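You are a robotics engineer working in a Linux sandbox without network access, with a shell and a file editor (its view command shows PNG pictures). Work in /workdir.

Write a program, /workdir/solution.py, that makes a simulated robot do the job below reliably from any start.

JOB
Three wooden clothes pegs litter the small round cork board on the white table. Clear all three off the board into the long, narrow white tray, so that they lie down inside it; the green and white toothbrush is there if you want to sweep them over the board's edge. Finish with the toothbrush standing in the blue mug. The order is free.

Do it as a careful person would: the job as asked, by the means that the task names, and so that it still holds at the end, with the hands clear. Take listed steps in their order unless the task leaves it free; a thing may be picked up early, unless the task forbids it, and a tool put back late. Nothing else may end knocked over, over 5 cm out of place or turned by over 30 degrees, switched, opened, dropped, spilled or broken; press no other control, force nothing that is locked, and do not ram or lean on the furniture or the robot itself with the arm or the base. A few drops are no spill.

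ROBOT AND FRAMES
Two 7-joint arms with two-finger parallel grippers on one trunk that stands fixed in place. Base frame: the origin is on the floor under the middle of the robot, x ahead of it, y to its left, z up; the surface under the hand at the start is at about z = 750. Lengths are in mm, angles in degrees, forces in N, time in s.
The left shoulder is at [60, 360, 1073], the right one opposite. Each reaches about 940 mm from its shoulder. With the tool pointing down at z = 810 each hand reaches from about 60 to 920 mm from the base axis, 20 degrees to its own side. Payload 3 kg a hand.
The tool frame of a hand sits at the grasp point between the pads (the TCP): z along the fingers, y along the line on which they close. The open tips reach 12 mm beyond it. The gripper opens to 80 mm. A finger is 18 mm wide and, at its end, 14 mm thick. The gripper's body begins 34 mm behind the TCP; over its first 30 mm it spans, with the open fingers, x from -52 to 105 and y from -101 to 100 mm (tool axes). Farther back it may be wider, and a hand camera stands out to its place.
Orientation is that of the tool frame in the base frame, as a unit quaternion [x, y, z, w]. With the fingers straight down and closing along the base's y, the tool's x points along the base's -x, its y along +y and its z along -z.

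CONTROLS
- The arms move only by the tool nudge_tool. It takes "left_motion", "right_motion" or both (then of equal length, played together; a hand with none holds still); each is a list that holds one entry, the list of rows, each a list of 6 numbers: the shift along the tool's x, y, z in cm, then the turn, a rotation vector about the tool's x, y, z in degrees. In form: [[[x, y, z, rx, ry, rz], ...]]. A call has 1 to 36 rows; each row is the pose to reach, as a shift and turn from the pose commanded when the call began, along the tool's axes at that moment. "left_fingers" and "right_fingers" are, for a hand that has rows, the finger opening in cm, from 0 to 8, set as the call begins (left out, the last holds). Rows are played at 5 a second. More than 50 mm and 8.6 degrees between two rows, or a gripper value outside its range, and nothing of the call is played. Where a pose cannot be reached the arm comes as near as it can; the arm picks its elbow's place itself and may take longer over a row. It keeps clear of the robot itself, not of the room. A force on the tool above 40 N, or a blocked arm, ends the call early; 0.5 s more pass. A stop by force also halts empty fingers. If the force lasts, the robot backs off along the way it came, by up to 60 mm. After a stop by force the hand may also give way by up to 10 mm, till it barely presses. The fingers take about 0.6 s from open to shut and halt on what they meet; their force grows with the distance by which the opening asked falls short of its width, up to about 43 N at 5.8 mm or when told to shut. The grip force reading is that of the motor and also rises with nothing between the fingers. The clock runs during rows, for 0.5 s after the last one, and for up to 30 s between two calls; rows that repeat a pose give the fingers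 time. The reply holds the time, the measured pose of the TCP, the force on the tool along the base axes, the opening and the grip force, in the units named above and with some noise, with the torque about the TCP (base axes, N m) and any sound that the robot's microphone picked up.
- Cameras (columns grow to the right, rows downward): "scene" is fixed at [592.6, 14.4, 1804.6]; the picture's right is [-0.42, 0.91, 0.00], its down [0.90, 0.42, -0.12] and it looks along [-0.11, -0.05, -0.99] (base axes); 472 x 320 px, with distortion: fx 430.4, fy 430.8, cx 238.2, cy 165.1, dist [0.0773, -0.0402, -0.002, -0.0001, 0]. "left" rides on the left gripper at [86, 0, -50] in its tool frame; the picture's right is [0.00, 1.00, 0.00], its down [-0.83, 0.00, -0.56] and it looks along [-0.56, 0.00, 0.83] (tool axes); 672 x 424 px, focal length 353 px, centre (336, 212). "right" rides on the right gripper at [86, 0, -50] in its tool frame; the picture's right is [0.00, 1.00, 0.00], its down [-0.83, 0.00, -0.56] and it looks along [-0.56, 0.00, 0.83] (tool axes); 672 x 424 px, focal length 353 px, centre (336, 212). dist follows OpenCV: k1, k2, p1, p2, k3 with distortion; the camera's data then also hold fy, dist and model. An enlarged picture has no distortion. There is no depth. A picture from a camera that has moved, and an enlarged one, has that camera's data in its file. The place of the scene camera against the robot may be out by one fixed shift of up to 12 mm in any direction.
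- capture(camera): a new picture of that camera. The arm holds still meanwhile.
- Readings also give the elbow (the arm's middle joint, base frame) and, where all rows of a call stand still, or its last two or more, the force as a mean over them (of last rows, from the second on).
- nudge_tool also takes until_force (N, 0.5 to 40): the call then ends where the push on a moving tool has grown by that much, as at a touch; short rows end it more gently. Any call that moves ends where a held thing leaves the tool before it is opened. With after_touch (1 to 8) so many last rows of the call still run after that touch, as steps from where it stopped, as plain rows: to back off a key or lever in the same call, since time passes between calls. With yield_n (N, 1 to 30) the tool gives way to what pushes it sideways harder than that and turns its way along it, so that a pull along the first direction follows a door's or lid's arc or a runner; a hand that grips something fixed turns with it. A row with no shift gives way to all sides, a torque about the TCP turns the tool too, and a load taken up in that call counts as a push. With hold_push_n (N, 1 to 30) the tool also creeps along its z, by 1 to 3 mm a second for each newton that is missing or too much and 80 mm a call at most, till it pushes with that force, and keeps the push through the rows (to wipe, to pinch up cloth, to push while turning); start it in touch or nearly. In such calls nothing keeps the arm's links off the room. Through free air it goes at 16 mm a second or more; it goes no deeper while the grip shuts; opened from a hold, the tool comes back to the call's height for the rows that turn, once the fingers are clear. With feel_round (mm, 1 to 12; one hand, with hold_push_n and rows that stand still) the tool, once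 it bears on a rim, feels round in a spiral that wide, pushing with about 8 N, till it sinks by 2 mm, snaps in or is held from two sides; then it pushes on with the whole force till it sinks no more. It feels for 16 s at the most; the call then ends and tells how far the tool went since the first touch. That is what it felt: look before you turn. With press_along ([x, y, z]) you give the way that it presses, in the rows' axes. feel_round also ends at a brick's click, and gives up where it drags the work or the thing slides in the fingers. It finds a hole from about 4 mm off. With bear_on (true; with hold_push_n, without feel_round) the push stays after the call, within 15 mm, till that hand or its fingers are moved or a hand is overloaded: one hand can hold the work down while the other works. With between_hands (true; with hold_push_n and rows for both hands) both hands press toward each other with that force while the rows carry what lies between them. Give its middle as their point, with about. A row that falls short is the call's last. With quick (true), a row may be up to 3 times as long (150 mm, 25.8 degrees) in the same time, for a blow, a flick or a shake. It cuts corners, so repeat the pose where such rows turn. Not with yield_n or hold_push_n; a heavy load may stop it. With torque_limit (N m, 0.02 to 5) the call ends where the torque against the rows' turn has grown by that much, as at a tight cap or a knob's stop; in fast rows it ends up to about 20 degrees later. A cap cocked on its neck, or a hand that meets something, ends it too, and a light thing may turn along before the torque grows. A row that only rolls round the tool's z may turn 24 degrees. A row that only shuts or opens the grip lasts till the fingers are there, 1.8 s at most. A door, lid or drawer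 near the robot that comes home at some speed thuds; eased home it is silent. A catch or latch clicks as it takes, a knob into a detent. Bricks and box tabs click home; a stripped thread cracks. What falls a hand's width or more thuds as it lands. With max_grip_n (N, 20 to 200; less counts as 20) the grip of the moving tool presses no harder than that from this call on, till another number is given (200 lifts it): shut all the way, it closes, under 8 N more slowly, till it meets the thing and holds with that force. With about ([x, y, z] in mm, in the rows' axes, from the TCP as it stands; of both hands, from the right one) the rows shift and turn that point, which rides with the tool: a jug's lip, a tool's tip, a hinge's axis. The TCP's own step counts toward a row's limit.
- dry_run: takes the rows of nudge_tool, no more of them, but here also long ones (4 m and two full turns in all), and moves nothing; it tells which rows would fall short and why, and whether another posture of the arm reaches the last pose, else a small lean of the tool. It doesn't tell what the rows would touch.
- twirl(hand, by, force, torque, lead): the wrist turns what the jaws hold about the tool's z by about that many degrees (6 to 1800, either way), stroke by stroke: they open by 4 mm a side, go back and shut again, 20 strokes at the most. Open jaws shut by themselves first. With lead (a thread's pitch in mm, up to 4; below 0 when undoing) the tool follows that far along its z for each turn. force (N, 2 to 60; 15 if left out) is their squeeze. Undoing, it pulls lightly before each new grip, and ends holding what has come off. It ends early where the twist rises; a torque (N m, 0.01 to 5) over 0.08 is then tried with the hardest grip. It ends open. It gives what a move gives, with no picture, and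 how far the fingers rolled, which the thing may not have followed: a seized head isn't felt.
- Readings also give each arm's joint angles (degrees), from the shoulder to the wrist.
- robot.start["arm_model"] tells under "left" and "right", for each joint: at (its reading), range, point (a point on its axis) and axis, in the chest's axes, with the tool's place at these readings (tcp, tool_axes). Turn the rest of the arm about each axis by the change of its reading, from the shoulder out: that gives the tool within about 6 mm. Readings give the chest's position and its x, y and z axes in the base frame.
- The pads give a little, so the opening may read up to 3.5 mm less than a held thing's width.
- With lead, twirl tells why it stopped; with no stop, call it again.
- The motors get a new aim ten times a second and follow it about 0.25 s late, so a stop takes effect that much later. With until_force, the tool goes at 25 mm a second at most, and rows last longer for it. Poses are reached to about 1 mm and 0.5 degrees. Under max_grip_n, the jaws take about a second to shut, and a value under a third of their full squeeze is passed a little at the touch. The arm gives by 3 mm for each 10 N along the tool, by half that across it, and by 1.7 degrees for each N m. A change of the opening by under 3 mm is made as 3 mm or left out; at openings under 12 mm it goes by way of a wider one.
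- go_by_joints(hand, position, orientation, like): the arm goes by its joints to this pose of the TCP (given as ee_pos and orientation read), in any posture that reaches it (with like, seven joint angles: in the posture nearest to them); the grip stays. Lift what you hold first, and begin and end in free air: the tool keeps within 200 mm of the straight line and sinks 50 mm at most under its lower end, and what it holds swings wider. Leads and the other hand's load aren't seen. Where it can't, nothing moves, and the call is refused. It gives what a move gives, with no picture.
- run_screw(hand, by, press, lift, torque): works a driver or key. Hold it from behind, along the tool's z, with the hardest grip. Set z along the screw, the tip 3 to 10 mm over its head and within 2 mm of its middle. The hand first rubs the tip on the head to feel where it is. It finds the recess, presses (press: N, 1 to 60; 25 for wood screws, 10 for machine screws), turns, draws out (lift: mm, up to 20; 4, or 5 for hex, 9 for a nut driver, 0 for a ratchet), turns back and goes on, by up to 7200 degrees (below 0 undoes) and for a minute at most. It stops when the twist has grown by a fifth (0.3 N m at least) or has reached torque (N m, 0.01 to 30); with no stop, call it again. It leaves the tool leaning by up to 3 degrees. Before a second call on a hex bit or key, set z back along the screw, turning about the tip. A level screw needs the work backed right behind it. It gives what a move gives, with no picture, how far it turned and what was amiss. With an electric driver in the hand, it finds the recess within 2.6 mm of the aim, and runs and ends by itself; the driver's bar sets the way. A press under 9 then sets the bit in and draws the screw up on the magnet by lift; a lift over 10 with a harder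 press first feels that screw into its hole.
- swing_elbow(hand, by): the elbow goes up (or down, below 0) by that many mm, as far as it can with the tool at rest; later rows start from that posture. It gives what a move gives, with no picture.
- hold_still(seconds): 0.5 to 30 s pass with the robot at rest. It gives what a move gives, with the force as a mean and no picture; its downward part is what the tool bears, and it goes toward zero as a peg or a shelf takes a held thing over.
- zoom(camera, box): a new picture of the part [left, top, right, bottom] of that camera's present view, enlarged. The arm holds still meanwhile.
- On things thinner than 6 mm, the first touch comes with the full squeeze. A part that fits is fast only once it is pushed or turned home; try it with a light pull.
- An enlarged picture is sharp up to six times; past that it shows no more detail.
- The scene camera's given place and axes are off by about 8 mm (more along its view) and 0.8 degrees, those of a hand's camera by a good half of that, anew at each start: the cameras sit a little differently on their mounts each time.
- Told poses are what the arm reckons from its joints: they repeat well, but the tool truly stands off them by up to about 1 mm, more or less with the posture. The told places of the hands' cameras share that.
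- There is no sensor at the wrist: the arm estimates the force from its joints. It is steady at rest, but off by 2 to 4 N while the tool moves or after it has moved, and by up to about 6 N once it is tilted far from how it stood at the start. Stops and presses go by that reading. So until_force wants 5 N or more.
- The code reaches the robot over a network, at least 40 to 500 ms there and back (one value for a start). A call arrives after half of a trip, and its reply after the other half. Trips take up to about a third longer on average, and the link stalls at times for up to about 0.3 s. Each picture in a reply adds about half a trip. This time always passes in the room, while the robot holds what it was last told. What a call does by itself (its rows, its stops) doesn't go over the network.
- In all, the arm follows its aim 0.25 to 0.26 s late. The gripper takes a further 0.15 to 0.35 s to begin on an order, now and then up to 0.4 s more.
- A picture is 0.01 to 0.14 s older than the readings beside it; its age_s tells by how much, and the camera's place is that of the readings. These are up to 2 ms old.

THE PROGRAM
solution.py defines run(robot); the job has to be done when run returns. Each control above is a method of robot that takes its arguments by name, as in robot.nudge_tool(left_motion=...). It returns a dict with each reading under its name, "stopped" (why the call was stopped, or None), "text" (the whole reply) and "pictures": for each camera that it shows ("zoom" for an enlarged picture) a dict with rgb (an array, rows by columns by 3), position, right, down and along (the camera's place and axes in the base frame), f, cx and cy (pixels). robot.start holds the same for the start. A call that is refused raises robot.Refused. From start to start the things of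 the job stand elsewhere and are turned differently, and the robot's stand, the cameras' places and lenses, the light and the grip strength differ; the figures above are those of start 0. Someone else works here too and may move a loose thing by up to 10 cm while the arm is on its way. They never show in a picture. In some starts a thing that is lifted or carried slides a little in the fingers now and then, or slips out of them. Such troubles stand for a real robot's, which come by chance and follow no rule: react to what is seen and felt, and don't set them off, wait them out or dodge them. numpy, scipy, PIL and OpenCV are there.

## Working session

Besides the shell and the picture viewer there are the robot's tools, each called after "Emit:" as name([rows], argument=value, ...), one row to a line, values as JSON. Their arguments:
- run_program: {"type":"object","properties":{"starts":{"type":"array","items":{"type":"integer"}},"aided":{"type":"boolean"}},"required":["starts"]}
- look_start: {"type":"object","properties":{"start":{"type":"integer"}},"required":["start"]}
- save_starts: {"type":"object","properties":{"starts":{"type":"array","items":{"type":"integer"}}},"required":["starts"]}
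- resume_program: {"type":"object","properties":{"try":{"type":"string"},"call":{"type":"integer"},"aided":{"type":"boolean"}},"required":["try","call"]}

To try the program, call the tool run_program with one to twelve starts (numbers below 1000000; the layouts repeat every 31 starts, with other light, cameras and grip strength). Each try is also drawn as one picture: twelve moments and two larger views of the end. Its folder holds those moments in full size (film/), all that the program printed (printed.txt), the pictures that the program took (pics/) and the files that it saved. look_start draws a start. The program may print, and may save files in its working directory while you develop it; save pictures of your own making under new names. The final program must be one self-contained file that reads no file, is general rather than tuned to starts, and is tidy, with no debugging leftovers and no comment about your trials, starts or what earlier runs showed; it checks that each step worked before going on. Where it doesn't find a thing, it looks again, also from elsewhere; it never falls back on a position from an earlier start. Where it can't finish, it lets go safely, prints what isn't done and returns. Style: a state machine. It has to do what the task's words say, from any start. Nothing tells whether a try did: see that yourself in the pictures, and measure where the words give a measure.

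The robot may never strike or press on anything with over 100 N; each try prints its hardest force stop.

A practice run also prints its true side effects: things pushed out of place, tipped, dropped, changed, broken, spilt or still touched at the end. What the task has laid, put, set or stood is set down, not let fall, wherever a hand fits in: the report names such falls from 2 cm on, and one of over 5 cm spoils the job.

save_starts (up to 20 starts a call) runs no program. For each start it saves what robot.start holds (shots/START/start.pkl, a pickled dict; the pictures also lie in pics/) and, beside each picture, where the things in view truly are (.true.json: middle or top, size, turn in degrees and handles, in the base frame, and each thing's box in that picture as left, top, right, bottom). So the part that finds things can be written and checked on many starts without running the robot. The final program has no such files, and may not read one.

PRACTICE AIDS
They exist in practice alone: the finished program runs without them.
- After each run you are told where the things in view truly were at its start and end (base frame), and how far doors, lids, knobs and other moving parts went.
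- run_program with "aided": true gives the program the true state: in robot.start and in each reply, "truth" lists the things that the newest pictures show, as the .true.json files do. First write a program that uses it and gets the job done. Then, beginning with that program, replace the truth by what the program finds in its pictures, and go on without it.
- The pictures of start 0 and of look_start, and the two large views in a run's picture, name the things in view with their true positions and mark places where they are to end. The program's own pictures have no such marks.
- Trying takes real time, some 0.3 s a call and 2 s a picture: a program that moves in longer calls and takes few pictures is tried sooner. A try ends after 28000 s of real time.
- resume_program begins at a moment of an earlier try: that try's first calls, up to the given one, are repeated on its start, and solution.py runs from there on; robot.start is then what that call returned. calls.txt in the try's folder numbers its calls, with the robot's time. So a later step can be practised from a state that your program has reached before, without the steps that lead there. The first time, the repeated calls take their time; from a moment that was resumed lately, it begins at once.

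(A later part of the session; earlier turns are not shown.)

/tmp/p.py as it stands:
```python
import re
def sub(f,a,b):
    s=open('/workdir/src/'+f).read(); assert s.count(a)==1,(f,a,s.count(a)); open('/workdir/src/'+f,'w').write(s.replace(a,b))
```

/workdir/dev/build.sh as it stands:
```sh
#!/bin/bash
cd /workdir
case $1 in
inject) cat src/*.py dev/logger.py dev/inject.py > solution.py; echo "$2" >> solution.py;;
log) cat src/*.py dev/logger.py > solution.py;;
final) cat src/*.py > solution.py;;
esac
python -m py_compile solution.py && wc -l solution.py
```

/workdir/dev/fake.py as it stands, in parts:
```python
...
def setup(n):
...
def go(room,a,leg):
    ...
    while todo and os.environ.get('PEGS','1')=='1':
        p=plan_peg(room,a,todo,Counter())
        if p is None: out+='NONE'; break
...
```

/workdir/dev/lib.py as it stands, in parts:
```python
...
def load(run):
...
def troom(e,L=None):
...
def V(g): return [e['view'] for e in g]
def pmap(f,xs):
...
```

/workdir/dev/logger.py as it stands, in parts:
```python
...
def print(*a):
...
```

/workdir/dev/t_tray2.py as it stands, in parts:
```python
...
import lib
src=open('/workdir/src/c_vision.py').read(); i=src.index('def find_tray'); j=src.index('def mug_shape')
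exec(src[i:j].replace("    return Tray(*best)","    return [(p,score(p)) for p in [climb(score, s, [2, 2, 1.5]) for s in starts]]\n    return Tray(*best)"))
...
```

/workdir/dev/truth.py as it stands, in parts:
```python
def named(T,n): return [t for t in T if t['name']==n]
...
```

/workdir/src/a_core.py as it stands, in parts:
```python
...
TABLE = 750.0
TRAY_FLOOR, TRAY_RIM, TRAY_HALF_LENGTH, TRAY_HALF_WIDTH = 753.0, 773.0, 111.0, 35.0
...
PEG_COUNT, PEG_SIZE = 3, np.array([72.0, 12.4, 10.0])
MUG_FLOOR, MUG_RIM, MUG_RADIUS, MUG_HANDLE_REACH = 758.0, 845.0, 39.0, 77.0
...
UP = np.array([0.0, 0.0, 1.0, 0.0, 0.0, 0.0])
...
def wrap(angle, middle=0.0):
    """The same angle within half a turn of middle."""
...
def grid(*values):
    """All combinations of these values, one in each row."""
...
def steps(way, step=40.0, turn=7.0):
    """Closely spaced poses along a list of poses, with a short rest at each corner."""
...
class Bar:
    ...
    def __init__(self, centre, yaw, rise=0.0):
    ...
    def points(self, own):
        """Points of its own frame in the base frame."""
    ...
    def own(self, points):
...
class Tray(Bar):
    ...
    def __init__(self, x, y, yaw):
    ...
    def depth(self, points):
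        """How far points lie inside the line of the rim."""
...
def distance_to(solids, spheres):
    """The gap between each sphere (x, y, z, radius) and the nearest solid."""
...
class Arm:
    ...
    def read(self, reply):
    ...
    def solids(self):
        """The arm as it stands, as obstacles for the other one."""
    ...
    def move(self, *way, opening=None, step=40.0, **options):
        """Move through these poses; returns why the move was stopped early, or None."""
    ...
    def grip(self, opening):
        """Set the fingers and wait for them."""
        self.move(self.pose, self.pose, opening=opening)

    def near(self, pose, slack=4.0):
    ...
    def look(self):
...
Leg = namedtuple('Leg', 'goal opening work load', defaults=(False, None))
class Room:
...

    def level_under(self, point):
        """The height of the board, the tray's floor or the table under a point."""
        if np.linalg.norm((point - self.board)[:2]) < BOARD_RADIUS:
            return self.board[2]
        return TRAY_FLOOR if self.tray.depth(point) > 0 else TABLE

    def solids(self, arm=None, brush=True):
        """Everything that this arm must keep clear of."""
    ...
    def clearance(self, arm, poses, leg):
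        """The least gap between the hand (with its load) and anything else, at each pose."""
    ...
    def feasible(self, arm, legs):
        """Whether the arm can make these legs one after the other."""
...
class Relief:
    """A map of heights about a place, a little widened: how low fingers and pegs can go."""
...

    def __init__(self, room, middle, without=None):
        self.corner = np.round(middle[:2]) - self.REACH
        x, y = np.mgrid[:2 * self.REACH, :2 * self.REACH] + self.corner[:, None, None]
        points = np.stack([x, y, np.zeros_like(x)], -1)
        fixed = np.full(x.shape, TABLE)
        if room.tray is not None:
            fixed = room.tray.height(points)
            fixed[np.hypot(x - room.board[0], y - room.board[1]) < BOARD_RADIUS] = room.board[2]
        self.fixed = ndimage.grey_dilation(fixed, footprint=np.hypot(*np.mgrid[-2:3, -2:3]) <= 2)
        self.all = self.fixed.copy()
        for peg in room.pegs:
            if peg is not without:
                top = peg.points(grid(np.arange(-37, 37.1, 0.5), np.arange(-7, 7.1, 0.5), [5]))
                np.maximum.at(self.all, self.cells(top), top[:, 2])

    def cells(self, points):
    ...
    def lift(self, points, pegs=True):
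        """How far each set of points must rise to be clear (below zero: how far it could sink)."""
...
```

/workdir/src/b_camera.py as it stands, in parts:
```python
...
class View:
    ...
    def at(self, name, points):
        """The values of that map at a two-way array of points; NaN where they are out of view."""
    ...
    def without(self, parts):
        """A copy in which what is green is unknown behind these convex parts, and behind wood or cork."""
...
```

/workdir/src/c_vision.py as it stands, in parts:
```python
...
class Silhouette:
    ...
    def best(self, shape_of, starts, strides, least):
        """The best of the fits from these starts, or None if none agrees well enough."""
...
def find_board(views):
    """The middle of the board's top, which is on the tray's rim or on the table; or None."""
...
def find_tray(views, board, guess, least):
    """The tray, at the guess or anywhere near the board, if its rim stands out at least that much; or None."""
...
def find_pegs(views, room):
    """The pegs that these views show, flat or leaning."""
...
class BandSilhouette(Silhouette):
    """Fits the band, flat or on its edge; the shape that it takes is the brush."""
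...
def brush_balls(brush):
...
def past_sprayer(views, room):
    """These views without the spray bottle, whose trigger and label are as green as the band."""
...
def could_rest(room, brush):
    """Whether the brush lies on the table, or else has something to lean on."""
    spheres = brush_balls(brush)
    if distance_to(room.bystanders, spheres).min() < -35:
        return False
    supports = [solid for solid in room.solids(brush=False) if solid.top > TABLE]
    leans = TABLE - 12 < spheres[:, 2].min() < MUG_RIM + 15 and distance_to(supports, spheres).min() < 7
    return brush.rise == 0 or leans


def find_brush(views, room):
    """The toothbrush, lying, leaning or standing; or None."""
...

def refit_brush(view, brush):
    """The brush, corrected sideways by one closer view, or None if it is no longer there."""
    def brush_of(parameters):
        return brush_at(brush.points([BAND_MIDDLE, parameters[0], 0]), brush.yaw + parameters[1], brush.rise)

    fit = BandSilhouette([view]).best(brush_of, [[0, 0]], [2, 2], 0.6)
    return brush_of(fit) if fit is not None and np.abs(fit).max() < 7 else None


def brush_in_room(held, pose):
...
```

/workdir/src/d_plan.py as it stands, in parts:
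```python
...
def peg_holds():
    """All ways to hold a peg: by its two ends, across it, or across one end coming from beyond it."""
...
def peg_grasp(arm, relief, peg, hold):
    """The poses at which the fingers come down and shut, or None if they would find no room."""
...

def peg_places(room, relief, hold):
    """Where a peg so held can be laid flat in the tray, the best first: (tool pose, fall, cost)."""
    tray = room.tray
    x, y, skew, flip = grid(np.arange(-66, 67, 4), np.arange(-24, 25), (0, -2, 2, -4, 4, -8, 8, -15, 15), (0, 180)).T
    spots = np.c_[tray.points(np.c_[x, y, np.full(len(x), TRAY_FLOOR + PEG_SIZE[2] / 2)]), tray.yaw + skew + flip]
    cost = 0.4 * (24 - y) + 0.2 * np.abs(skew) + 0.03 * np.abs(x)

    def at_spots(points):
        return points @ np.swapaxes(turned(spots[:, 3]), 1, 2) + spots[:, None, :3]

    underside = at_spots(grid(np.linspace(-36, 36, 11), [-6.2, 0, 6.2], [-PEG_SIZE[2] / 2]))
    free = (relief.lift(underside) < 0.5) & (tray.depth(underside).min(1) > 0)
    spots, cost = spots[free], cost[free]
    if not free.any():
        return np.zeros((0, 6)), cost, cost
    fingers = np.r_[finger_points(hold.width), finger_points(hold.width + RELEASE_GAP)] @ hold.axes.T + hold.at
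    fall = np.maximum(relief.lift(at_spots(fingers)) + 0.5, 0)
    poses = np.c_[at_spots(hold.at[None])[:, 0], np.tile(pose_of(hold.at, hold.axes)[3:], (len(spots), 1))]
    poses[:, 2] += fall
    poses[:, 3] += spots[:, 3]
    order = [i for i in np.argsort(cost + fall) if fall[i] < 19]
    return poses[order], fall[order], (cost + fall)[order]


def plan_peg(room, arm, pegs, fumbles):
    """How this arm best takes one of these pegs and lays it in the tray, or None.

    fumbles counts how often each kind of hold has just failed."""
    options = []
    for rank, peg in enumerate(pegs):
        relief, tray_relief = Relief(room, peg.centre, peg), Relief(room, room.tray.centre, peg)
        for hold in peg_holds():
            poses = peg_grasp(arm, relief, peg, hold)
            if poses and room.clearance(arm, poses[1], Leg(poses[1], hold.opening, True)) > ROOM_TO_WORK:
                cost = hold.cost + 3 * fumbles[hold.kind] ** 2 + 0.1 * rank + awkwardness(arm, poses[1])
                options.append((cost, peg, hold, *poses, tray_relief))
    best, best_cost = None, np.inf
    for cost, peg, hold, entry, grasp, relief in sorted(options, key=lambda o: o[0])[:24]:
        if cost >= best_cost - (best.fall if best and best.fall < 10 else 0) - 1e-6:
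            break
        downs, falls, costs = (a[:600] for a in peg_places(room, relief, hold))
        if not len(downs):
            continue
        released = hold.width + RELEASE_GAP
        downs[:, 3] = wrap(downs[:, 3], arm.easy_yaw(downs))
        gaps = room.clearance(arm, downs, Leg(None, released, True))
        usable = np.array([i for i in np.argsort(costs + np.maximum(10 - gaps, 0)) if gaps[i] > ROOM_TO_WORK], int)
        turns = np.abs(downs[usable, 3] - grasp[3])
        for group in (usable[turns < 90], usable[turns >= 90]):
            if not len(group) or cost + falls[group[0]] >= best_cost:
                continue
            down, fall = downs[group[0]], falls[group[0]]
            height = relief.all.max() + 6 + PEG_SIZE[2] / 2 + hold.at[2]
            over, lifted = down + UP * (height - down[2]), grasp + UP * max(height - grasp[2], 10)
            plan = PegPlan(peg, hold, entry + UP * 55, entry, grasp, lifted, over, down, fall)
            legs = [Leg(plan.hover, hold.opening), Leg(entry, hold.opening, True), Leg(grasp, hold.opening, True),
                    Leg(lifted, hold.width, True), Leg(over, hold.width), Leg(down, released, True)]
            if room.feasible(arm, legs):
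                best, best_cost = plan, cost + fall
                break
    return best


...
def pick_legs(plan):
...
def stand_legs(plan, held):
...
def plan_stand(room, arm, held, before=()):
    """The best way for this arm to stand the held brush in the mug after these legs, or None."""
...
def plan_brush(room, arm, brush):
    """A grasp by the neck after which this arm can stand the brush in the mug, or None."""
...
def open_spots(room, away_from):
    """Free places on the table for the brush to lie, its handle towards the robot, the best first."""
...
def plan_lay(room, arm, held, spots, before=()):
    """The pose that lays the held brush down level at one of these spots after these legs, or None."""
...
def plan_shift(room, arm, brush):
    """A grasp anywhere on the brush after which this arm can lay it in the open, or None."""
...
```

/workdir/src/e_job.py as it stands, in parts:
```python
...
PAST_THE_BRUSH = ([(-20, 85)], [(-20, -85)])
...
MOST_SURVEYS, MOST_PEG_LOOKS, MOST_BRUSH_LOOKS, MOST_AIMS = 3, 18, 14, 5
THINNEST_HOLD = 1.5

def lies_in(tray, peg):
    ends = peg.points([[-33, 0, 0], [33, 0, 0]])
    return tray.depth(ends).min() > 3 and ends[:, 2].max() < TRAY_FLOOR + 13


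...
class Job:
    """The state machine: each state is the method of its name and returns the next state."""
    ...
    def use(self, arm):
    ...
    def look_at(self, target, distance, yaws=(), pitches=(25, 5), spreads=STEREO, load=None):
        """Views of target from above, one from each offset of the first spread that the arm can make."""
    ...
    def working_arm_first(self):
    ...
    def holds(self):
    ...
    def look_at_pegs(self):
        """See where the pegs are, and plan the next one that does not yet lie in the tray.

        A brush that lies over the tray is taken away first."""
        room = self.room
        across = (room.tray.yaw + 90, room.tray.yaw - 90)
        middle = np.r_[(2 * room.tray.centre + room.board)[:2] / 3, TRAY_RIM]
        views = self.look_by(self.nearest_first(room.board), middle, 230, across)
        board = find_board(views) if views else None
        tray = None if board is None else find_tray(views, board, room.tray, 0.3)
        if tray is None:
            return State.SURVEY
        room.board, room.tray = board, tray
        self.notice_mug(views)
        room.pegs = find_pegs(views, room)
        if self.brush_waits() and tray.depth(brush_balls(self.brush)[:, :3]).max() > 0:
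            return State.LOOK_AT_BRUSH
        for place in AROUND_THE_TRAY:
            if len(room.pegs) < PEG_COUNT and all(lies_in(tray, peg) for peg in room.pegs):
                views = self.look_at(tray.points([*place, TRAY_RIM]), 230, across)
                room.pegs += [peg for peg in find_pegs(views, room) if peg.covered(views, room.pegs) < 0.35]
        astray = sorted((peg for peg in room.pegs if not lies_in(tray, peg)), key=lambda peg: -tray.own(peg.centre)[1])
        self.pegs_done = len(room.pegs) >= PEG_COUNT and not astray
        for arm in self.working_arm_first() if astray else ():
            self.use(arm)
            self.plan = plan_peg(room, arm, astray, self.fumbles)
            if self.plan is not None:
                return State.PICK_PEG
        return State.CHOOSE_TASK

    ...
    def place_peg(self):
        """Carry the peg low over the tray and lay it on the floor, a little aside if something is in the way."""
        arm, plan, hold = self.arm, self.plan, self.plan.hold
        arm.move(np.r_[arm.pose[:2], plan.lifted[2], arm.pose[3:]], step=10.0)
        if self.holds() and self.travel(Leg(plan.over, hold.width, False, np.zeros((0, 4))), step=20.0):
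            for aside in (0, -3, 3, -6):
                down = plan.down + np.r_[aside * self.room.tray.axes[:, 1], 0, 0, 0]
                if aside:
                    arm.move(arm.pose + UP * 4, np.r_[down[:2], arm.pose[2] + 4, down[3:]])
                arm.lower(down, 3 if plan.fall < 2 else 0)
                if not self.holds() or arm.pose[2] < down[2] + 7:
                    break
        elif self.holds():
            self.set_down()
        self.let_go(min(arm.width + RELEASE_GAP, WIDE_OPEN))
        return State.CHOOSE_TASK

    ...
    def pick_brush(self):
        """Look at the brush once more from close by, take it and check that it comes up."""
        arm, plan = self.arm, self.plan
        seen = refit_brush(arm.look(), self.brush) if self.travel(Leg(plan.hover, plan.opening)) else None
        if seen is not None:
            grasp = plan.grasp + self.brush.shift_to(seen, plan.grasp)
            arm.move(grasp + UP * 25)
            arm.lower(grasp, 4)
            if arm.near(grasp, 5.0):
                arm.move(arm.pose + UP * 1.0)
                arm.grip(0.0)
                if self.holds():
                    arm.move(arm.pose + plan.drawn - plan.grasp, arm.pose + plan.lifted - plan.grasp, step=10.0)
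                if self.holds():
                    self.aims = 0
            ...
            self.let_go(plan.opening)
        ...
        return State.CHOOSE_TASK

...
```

```bash
cd /workdir/dev && python - <<'E'
exec(open('/tmp/p.py').read())
sub('a_core.py','''        """Set the fingers and wait for them."""
        self.move(self.pose, self.pose, opening=opening)
''','''        """Set the fingers and wait for them; if they are stopped, go on a little higher."""
        if self.move(self.pose, self.pose, opening=opening):
            self.move(self.pose + UP, self.pose + UP, opening=opening)
''')
sub('e_job.py','''                if self.holds():
                    arm.move(arm.pose + plan.drawn - plan.grasp, arm.pose + plan.lifted - plan.grasp, step=10.0)
                if self.holds():
''','''                drawn, lifted = (arm.pose + pose - plan.grasp for pose in (plan.drawn, plan.lifted))
                if self.holds() and arm.width < THICKEST_BRUSH and not arm.move(drawn, lifted, step=10.0) and self.holds():
''')
sub('e_job.py','THINNEST_HOLD = 1.5','THINNEST_HOLD, THICKEST_BRUSH = 1.5, 19.0')
sub('c_vision.py','''    """Whether the brush lies on the table, or else has something to lean on."""
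    spheres = brush_balls(brush)
    if distance_to(room.bystanders, spheres).min() < -35:
        return False
    supports = [solid for solid in room.solids(brush=False) if solid.top > TABLE]
    leans = TABLE - 12 < spheres[:, 2].min() < MUG_RIM + 15 and distance_to(supports, spheres).min() < 7
    return brush.rise == 0 or leans
''','''    """Whether the brush lies on the table outside the tray, or else has something to lean on."""
    spheres = brush_balls(brush)
    if distance_to(room.bystanders, spheres).min() < -35:
        return False
    if brush.rise == 0:
        return room.tray is None or room.tray.depth(spheres[:, :3]).max() < 8
    supports = [solid for solid in room.solids(brush=False) if solid.top > TABLE]
    return TABLE - 12 < spheres[:, 2].min() < MUG_RIM + 15 and distance_to(supports, spheres).min() < 7
''')
sub('c_vision.py','def refit_brush(view, brush):','def refit_brush(view, room, brush):')
sub('c_vision.py','BandSilhouette([view]).best(brush_of','BandSilhouette(past_sprayer([view], room)).best(brush_of')
sub('e_job.py','refit_brush(arm.look(), self.brush)','refit_brush(arm.look(), self.room, self.brush)')
E
cat > r110.py <<'E'
from fake import *
import warnings; warnings.simplefilter('ignore')
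I=lambda b: b and np.round([*b.centre,b.yaw,b.rise]).astype(int).tolist()
def prep(n,run,upto):
    arms,room=setup(n%31); L=load(run); S=[e for e in L if e['tag']=='LOOK_AT_PEGS' and e['n']<=upto][-2:]; v=V(S)
    room.board=find_board(v); room.tray=find_tray(v,room.board,room.tray,0.3); room.pegs=find_pegs(v,room); room.mug=troom(S[-1],L).mug; room.brush=None
    return arms,room,L
if __name__=='__main__':
    arms,room,L=prep(110,'013_start110',258); S=[e for e in L if e['tag']=='LOOK_AT_BRUSH' and e['n']<=258][-2:]
    b=find_brush(V(S),room); print(I(b),named(S[-1]['truth'],'old toothbrush'))
    for a in arms:
        for pl in plan_brush,plan_shift:
            f=pl(room,a,b); print(a.side,pl.__name__,f and (f[0].grasp,b.own(f[0].grasp[:3]),f[0].drawn-f[0].grasp))
    arms,room,L=prep(98,'013_start98',181); S=[e for e in L if e['tag']=='LOOK_AT_BRUSH' and e['n']<=186][-2:]
    b=find_brush(V(S),room); print(I(b),room.board,I(refit_brush([e for e in L if e['n']==190][0]['view'],room,b)))
    for n,u in((93,94),(101,63)):
        arms,room,L=prep(n,f'013_start{n}',u); tray=room.tray
        for peg in room.pegs:
            rel=Relief(room,peg.centre,peg); trel=Relief(room,tray.centre,peg)
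            H=[h for h in peg_holds() if peg_grasp(arms[0],rel,peg,h)]
            p=plan_peg(room,arms[0],[peg],Counter())
            print(n,tray.own(peg.centre),round(wrap(peg.yaw-tray.yaw)),round(peg.rise),'holds',len(H),sorted({h.kind[:3] for h in H}),'places',sum(len(peg_places(room,trel,h)[0])>0 for h in H[:20]),p and (p.hold.kind,tray.own(p.down[:3]),round(p.fall)))
E
python r110.py
```

```text
[657, -51, 771, 42, 13] [{'name': 'old toothbrush', 'centre': [659.0, -51.0, 764.0], 'size': [190.0, 15.0, 17.0], 'yaw': 39.0, 'tilt': 173, 'foot_top_z': [744.0, 784.0], 'handles': [[629.0, -75.0, 763.0]]}]
left plan_brush (array([674.3, -35. , 788.1,  41.8,  18. ,   0. ]), array([27. , -0. , 11.6]), array([0., 0., 0., 0., 0., 0.]))
left plan_shift (array([ 689.4,  -21.5,  786. , -138.2,    0. ,    0. ]), array([46.1,  0. ,  5.1]), array([0., 0., 0., 0., 0., 0.]))
right plan_brush (array([674.3, -35. , 788.1,  41.8,  18. ,   0. ]), array([27. , -0. , 11.6]), array([0., 0., 0., 0., 0., 0.]))
right plan_shift (array([689.4, -21.5, 786. ,  41.8,   0. ,   0. ]), array([46.1,  0. ,  5.1]), array([0., 0., 0., 0., 0., 0.]))
[676, -80, 754, 7, 0] [656.1 -38.6 756. ] [677, -82, 754, 5, 0]
93 [ 30.1  -7.5 758. ] 11 0 holds 0 [] places 0 None
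93 [ 11.7   4.2 758. ] 10 0 holds 0 [] places 0 None
93 [ -5.2  23.3 767.5] 173 29 holds 21 [(0, 24, 0), (0, 33, 0), (0, 33, np.int64(17))] places 0 None
101 [ 49.3  -6.  758. ] 16 0 holds 3 [(90, 0, 0)] places 3 ((90, 0, 0, 0), array([ 50. ,  -6. , 769.2]), 2)
101 [  2.9  -0.  758. ] 22 0 holds 4 [(0, -12, 0), (0, 0, 0)] places 4 ((0, -12, 0, 15), array([ -9.4,   4.6, 768.9]), 0)
101 [-86.6 -21.1 784. ] -1 0 holds 80 [(0, -33, np.int64(-17)), (0, -33, 0), (0, -24, 0), (0, -12, 0), (0, 0, 0), (0, 12, 0), (0, 24, 0), (0, 33, 0), (0, 33, np.int64(17)), (90, 0, 0)] places 0 None
```

```bash
cd /workdir/dev && python - <<'E'
exec(open('/tmp/p.py').read())
sub('d_plan.py','''def peg_places(room, relief, hold):
    """Where a peg so held can be laid flat in the tray, the best first: (tool pose, fall, cost)."""''','''def peg_places(room, relief, hold, piled):
    """Where a peg so held can be laid flat in the tray, the best first: (tool pose, height over the floor, cost).

    With piled it may lie on the other pegs."""''')
sub('d_plan.py','''    underside = at_spots(grid(np.linspace(-36, 36, 11), [-6.2, 0, 6.2], [-PEG_SIZE[2] / 2]))
    free = (relief.lift(underside) < 0.5) & (tray.depth(underside).min(1) > 0)
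''','''    underside = grid(np.linspace(-36, 36, 11), [-6.2, 0, 6.2], [-PEG_SIZE[2] / 2])
    laid = at_spots(underside)
    free = (relief.lift(laid, pegs=not piled) < 0.5) & (tray.depth(laid).min(1) > 0)
''')
sub('d_plan.py','''    fall = np.maximum(relief.lift(at_spots(fingers)) + 0.5, 0)
''','''    fall = np.maximum(relief.lift(at_spots(np.r_[fingers - [0, 0, 0.5], underside])), 0)
''')
sub('d_plan.py','def plan_peg(room, arm, pegs, fumbles):','def plan_peg(room, arm, pegs, fumbles, piled):')
sub('d_plan.py','peg_places(room, relief, hold))','peg_places(room, relief, hold, piled))')
sub('e_job.py','''        for arm in self.working_arm_first() if astray else ():
            self.use(arm)
            self.plan = plan_peg(room, arm, astray, self.fumbles)
''','''        for piled, arm in product((False, True), self.working_arm_first()) if astray else ():
            self.use(arm)
            self.plan = plan_peg(room, arm, astray, self.fumbles, piled)
''')
sub('e_job.py','ends[:, 2].max() < TRAY_FLOOR + 13','ends[:, 2].max() < TRAY_RIM - 2')
E
sed -i 's/plan_peg(room,a,todo,Counter())/plan_peg(room,a,todo,Counter(),False)/' fake.py
sed -i 's/\[peg\],Counter())/[peg],Counter(),True)/; s/peg_places(room,trel,h)/peg_places(room,trel,h,True)/' r110.py; python r110.py | tail -6; python fake.py 0 4 8 12
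```

```text
93 [ 30.1  -7.5 758. ] 11 0 holds 0 [] places 0 None
93 [ 11.7   4.2 758. ] 10 0 holds 0 [] places 0 None
93 [ -5.2  23.3 767.5] 173 29 holds 21 [(0, 24, 0), (0, 33, 0), (0, 33, np.int64(17))] places 20 None
101 [ 49.3  -6.  758. ] 16 0 holds 3 [(90, 0, 0)] places 3 ((90, 0, 0, 0), array([ 18.,  20., 777.]), 10)
101 [  2.9  -0.  758. ] 22 0 holds 4 [(0, -12, 0), (0, 0, 0)] places 4 ((0, -12, 0, 15), array([ -9.4,   4.6, 768.9]), 0)
101 [-86.6 -21.1 784. ] -1 0 holds 80 [(0, -33, np.int64(-17)), (0, -33, 0), (0, -24, 0), (0, -12, 0), (0, 0, 0), (0, 12, 0), (0, 24, 0), (0, 33, 0), (0, 33, np.int64(17)), (90, 0, 0)] places 20 ((90, 0, 0, 0), array([ 18.,  20., 777.]), 10)
0 l [w72 s0 y-3 p0 (18,19,0) f0] [w72 s0 y-3 p0 (30,4,2) f0] [w72 s0 y-3 p0 (14,-13,2) f6] 2.0s | shift r tw0 p0 o38 -> [409.  80.] 0; r tw0 p28 o38 OK 2.4s
4 r [w72 s0 y117 p0 (18,19,0) f0] [w72 s0 y117 p0 (18,2,-0) f0] [w72 s0 y117 p0 (14,-14,2) f8] 2.1s | shift r tw0 p20 o38 -> [409. 160.] -0; r tw0 p28 o38 OK 2.8s
8 l [w72 s0 y4 p0 (22,19,0) f0] [w72 s0 y4 p0 (18,2,0) f0] [w72 s0 y4 p0 (14,-14,2) f8] 2.1s | r tw0 p28 o38 OK 1.1s
12 l [w72 s0 y-106 p0 (18,19,0) f0] [w72 s0 y-106 p0 (26,4,2) f0] [w72 s0 y-106 p0 (14,-11,0) f8] 2.1s | r tw0 p28 o38 OK 0.8s
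```

```bash
cd /workdir/dev && cat > r93.py <<'E'
from r110 import *
arms,room,L=prep(93,'013_start93',94); a=arms[0]; peg=room.pegs[2]; tray=room.tray
rel=Relief(room,peg.centre,peg); trel=Relief(room,tray.centre,peg)
for h in peg_holds():
    g=peg_grasp(a,rel,peg,h)
    if g:
        d,f,c=peg_places(room,trel,h,True)
        print(h.kind,np.round(g[1]),round(room.clearance(a,g[1],Leg(g[1],20,True))),len(d),f.min().round(),room.feasible(a,[Leg(g[0]+UP*55,20),Leg(g[0],20,True),Leg(g[1],20,True)]))
print(plan_peg(room,a,[peg],Counter(),True))
E
python r93.py
```

```text
(0, 24, 0, 0) [620. 143. 789. -99. -29.   0.] 2 8814 10.0 False
(0, 24, 0, 15) [620. 144. 788. -99. -14.   0.] 26 8839 10.0 True
(0, 24, 0, -15) [620. 143. 789. -99. -44.  -0.] -26 8719 10.0 False
(0, 24, 0, 28) [620. 145. 789. -99.  -1.   0.] 32 8840 10.0 True
(0, 24, 0, 0) [620. 143. 789.  81.  29.   0.] 15 8814 10.0 True
(0, 24, 0, 15) [620. 143. 789.  81.  44.   0.] 7 8719 10.0 True
(0, 24, 0, -15) [620. 144. 788.  81.  14.  -0.] 26 8839 10.0 True
(0, 33, 0, 0) [619. 135. 792. -99. -29.   0.] 5 8324 10.0 True
(0, 33, 0, 15) [619. 136. 793. -99. -14.   0.] 31 8627 10.0 True
(0, 33, 0, -15) [619. 135. 793. -99. -44.  -0.] -21 8068 10.0 False
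(0, 33, 0, 28) [619. 137. 794. -99.  -1.   0.] 36 8773 10.0 True
(0, 33, 0, 0) [619. 135. 792.  81.  29.   0.] 16 8324 10.0 True
(0, 33, 0, 15) [619. 135. 793.  81.  44.   0.] 3 8068 10.0 True
(0, 33, 0, -15) [619. 136. 793.  81.  14.  -0.] 31 8627 10.0 True
(0, 33, np.int64(17), 0) [619. 135. 792. -99. -29.   0.] 5 8324 10.0 True
(0, 33, np.int64(17), 15) [619. 136. 793. -99. -14.   0.] 31 8627 10.0 True
(0, 33, np.int64(17), -15) [619. 135. 793. -99. -44.  -0.] -21 8068 10.0 False
(0, 33, np.int64(17), 28) [619. 137. 794. -99.  -1.   0.] 36 8773 10.0 True
(0, 33, np.int64(17), 0) [619. 135. 792.  81.  29.   0.] 16 8324 10.0 True
(0, 33, np.int64(17), 15) [619. 135. 793.  81.  44.   0.] 3 8068 10.0 True
(0, 33, np.int64(17), -15) [619. 136. 793.  81.  14.  -0.] 31 8627 10.0 True
None
```

```bash
cd /workdir/dev && python - <<'E'
exec(open('/tmp/p.py').read())
sub('a_core.py','''    def level_under(self, point):''','''    def without(self, peg):
        room = copy(self)
        room.pegs = [other for other in self.pegs if other is not peg]
        return room

    def level_under(self, point):''')
sub('a_core.py','def __init__(self, room, middle, without=None):','def __init__(self, room, middle):')
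sub('a_core.py','''            if peg is not without:
                top = peg.points(grid(np.arange(-37, 37.1, 0.5), np.arange(-7, 7.1, 0.5), [5]))
                np.maximum.at(self.all, self.cells(top), top[:, 2])
''','''            top = peg.points(grid(np.arange(-37, 37.1, 0.5), np.arange(-7, 7.1, 0.5), [5]))
            np.maximum.at(self.all, self.cells(top), top[:, 2])
''')
sub('d_plan.py','relief, tray_relief = Relief(room, peg.centre, peg), Relief(room, room.tray.centre, peg)','relief, tray_relief = (Relief(room.without(peg), thing.centre) for thing in (peg, room.tray))')
sub('d_plan.py','''            if room.feasible(arm, legs):
                best, best_cost''','''            if room.without(peg).feasible(arm, legs):
                best, best_cost''')
E
sed -i 's/Relief(room,peg.centre,peg)/Relief(room.without(peg),peg.centre)/; s/Relief(room,tray.centre,peg)/Relief(room.without(peg),tray.centre)/' r110.py r93.py; cat >> r93.py <<'E'
p=plan_peg(room,a,[peg],Counter(),True); print(p.hold.kind,p.grasp,p.down,p.fall, plan_peg(room,a,[peg],Counter(),False))
E
python r93.py | tail -1
cat > t_over.py <<'E'
# how much of the carry passes over the tray/board?
from fake import *
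def f(n):
    arms,room=setup(n); room.pegs=[]; brush=room.brush; room.brush=None; out=''
    for k in range(2):
        for a in sorted(arms,key=lambda a:np.linalg.norm(a.shoulder[:2]-room.mug.centre[:2])):
            r=plan_brush(room,a,brush)
            if r: break
        if r: break
        for a in sorted(arms,key=lambda a:np.linalg.norm(a.shoulder[:2]-brush.centre[:2])):
            r=plan_shift(room,a,brush)
            if r: brush=brush_in_room(r[1],plan_lay(room,a,r[1],open_spots(room,brush),pick_legs(r[0]))); out+='shift '; break
    plan,held=r
    for leg in pick_legs(plan): go(room,a,leg)
    job=Job.__new__(Job); job.room=room; job.arm=a; job.held=held; P=[]
    def travel(leg,step=40.):
        s=a.pose; P.extend(steps([s,*go(room,a,leg)],step)); return True
    job.travel=travel; a.look=lambda:None; a.width=8
    sp=plan_stand(room,a,held)
    job.look_at(room.mug.centre+[0,0,MUG_RIM],230,[sp.down[3]],(0,-15,20),PAST_THE_BRUSH,brush_balls(held)); P.append(None)
    travel(stand_legs(plan_stand(room,a,held),held)[0],25.)
    for p in P:
        if p is None: out+='|'; continue
        B=brush_balls(brush_in_room(held,p))[2:-2,:3]
        out+= 'B' if np.linalg.norm((B-room.board)[:,:2],axis=1).min()<52 else 'T' if room.tray.depth(B).max()>-3 else 'm' if np.linalg.norm((B-room.mug.centre)[:,:2],axis=1).min()<70 else '.'
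    return f'{n:2d} {out}'
print('\n'.join(pmap(f,range(31))))
E
python t_over.py
```

```text
(0, 33, 0, 0) [618.6 135.  791.5 -98.6 -29.5   0. ] [638.  136.7 777.2 -89.7   0.    0. ] 10.244104414732192 None
 0 shift ...............|.mmmmm
 1 shift .......TTTmmmmmm..|.mmmmmm
 2 shift ...................mmmmmmmmmm.....|.mmmmmmmmm
 3 ......mmmmm..|.mmmmm
 4 shift ........BBB......|.mmmmm
 5 .....................................|.mmmmm
 6 ......................................................|.mmmmm
 7 .................mmmmmmmm...|.mmmmm
 8 ..........mmmmmmm..|........mmmmmmmmmmmmmmmmmmmmmmmmmm
 9 ............TTTTTTTT.................TTTT....|.mmmmm
10 .............|.mmmmm
11 shift .....TTTTTTTTTT.|.mmmmm
12 .........................................mmmmmmmmmmm........|.............mmmmmmmmmmmmmmm.................mmmmmmm
13 ...........|.mmmmm
14 ..................mmmmBBB|.mmmmm
15 shift ........TTTmmmmm.|.mmmmm
16 shift ..........................mmmmm......mmmmmmmmmmmmmmmm.........|.mmmmmm
17 ..................BBBB...BB......|.mmmmm
18 ..................................................|.mmmmm
19 shift ...............|.mmmmm
20 ................|.mmmmm
21 ............|.mmmmmm
22 .........TTTmmmmmmmmmmm..|.mmmmm
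23 .......TTTTTmmmmm.|.mmmmm
24 ..........BBTT|Tmmmmmm
25 shift ............|.mmmmm
26 ..........|.mmmmm
27 .......mmmmmmm..|.mmmmmm
28 shift ......BBBBBBB.......|.mmmmmmmmmmm
29 ..........................................mmmmmm...|.mmmmm
30 .............................BBBBBBBBBBBBBBBB|BBBmmm
```

```bash
cd /workdir && dev/build.sh log
```

```text
1831 solution.py
```

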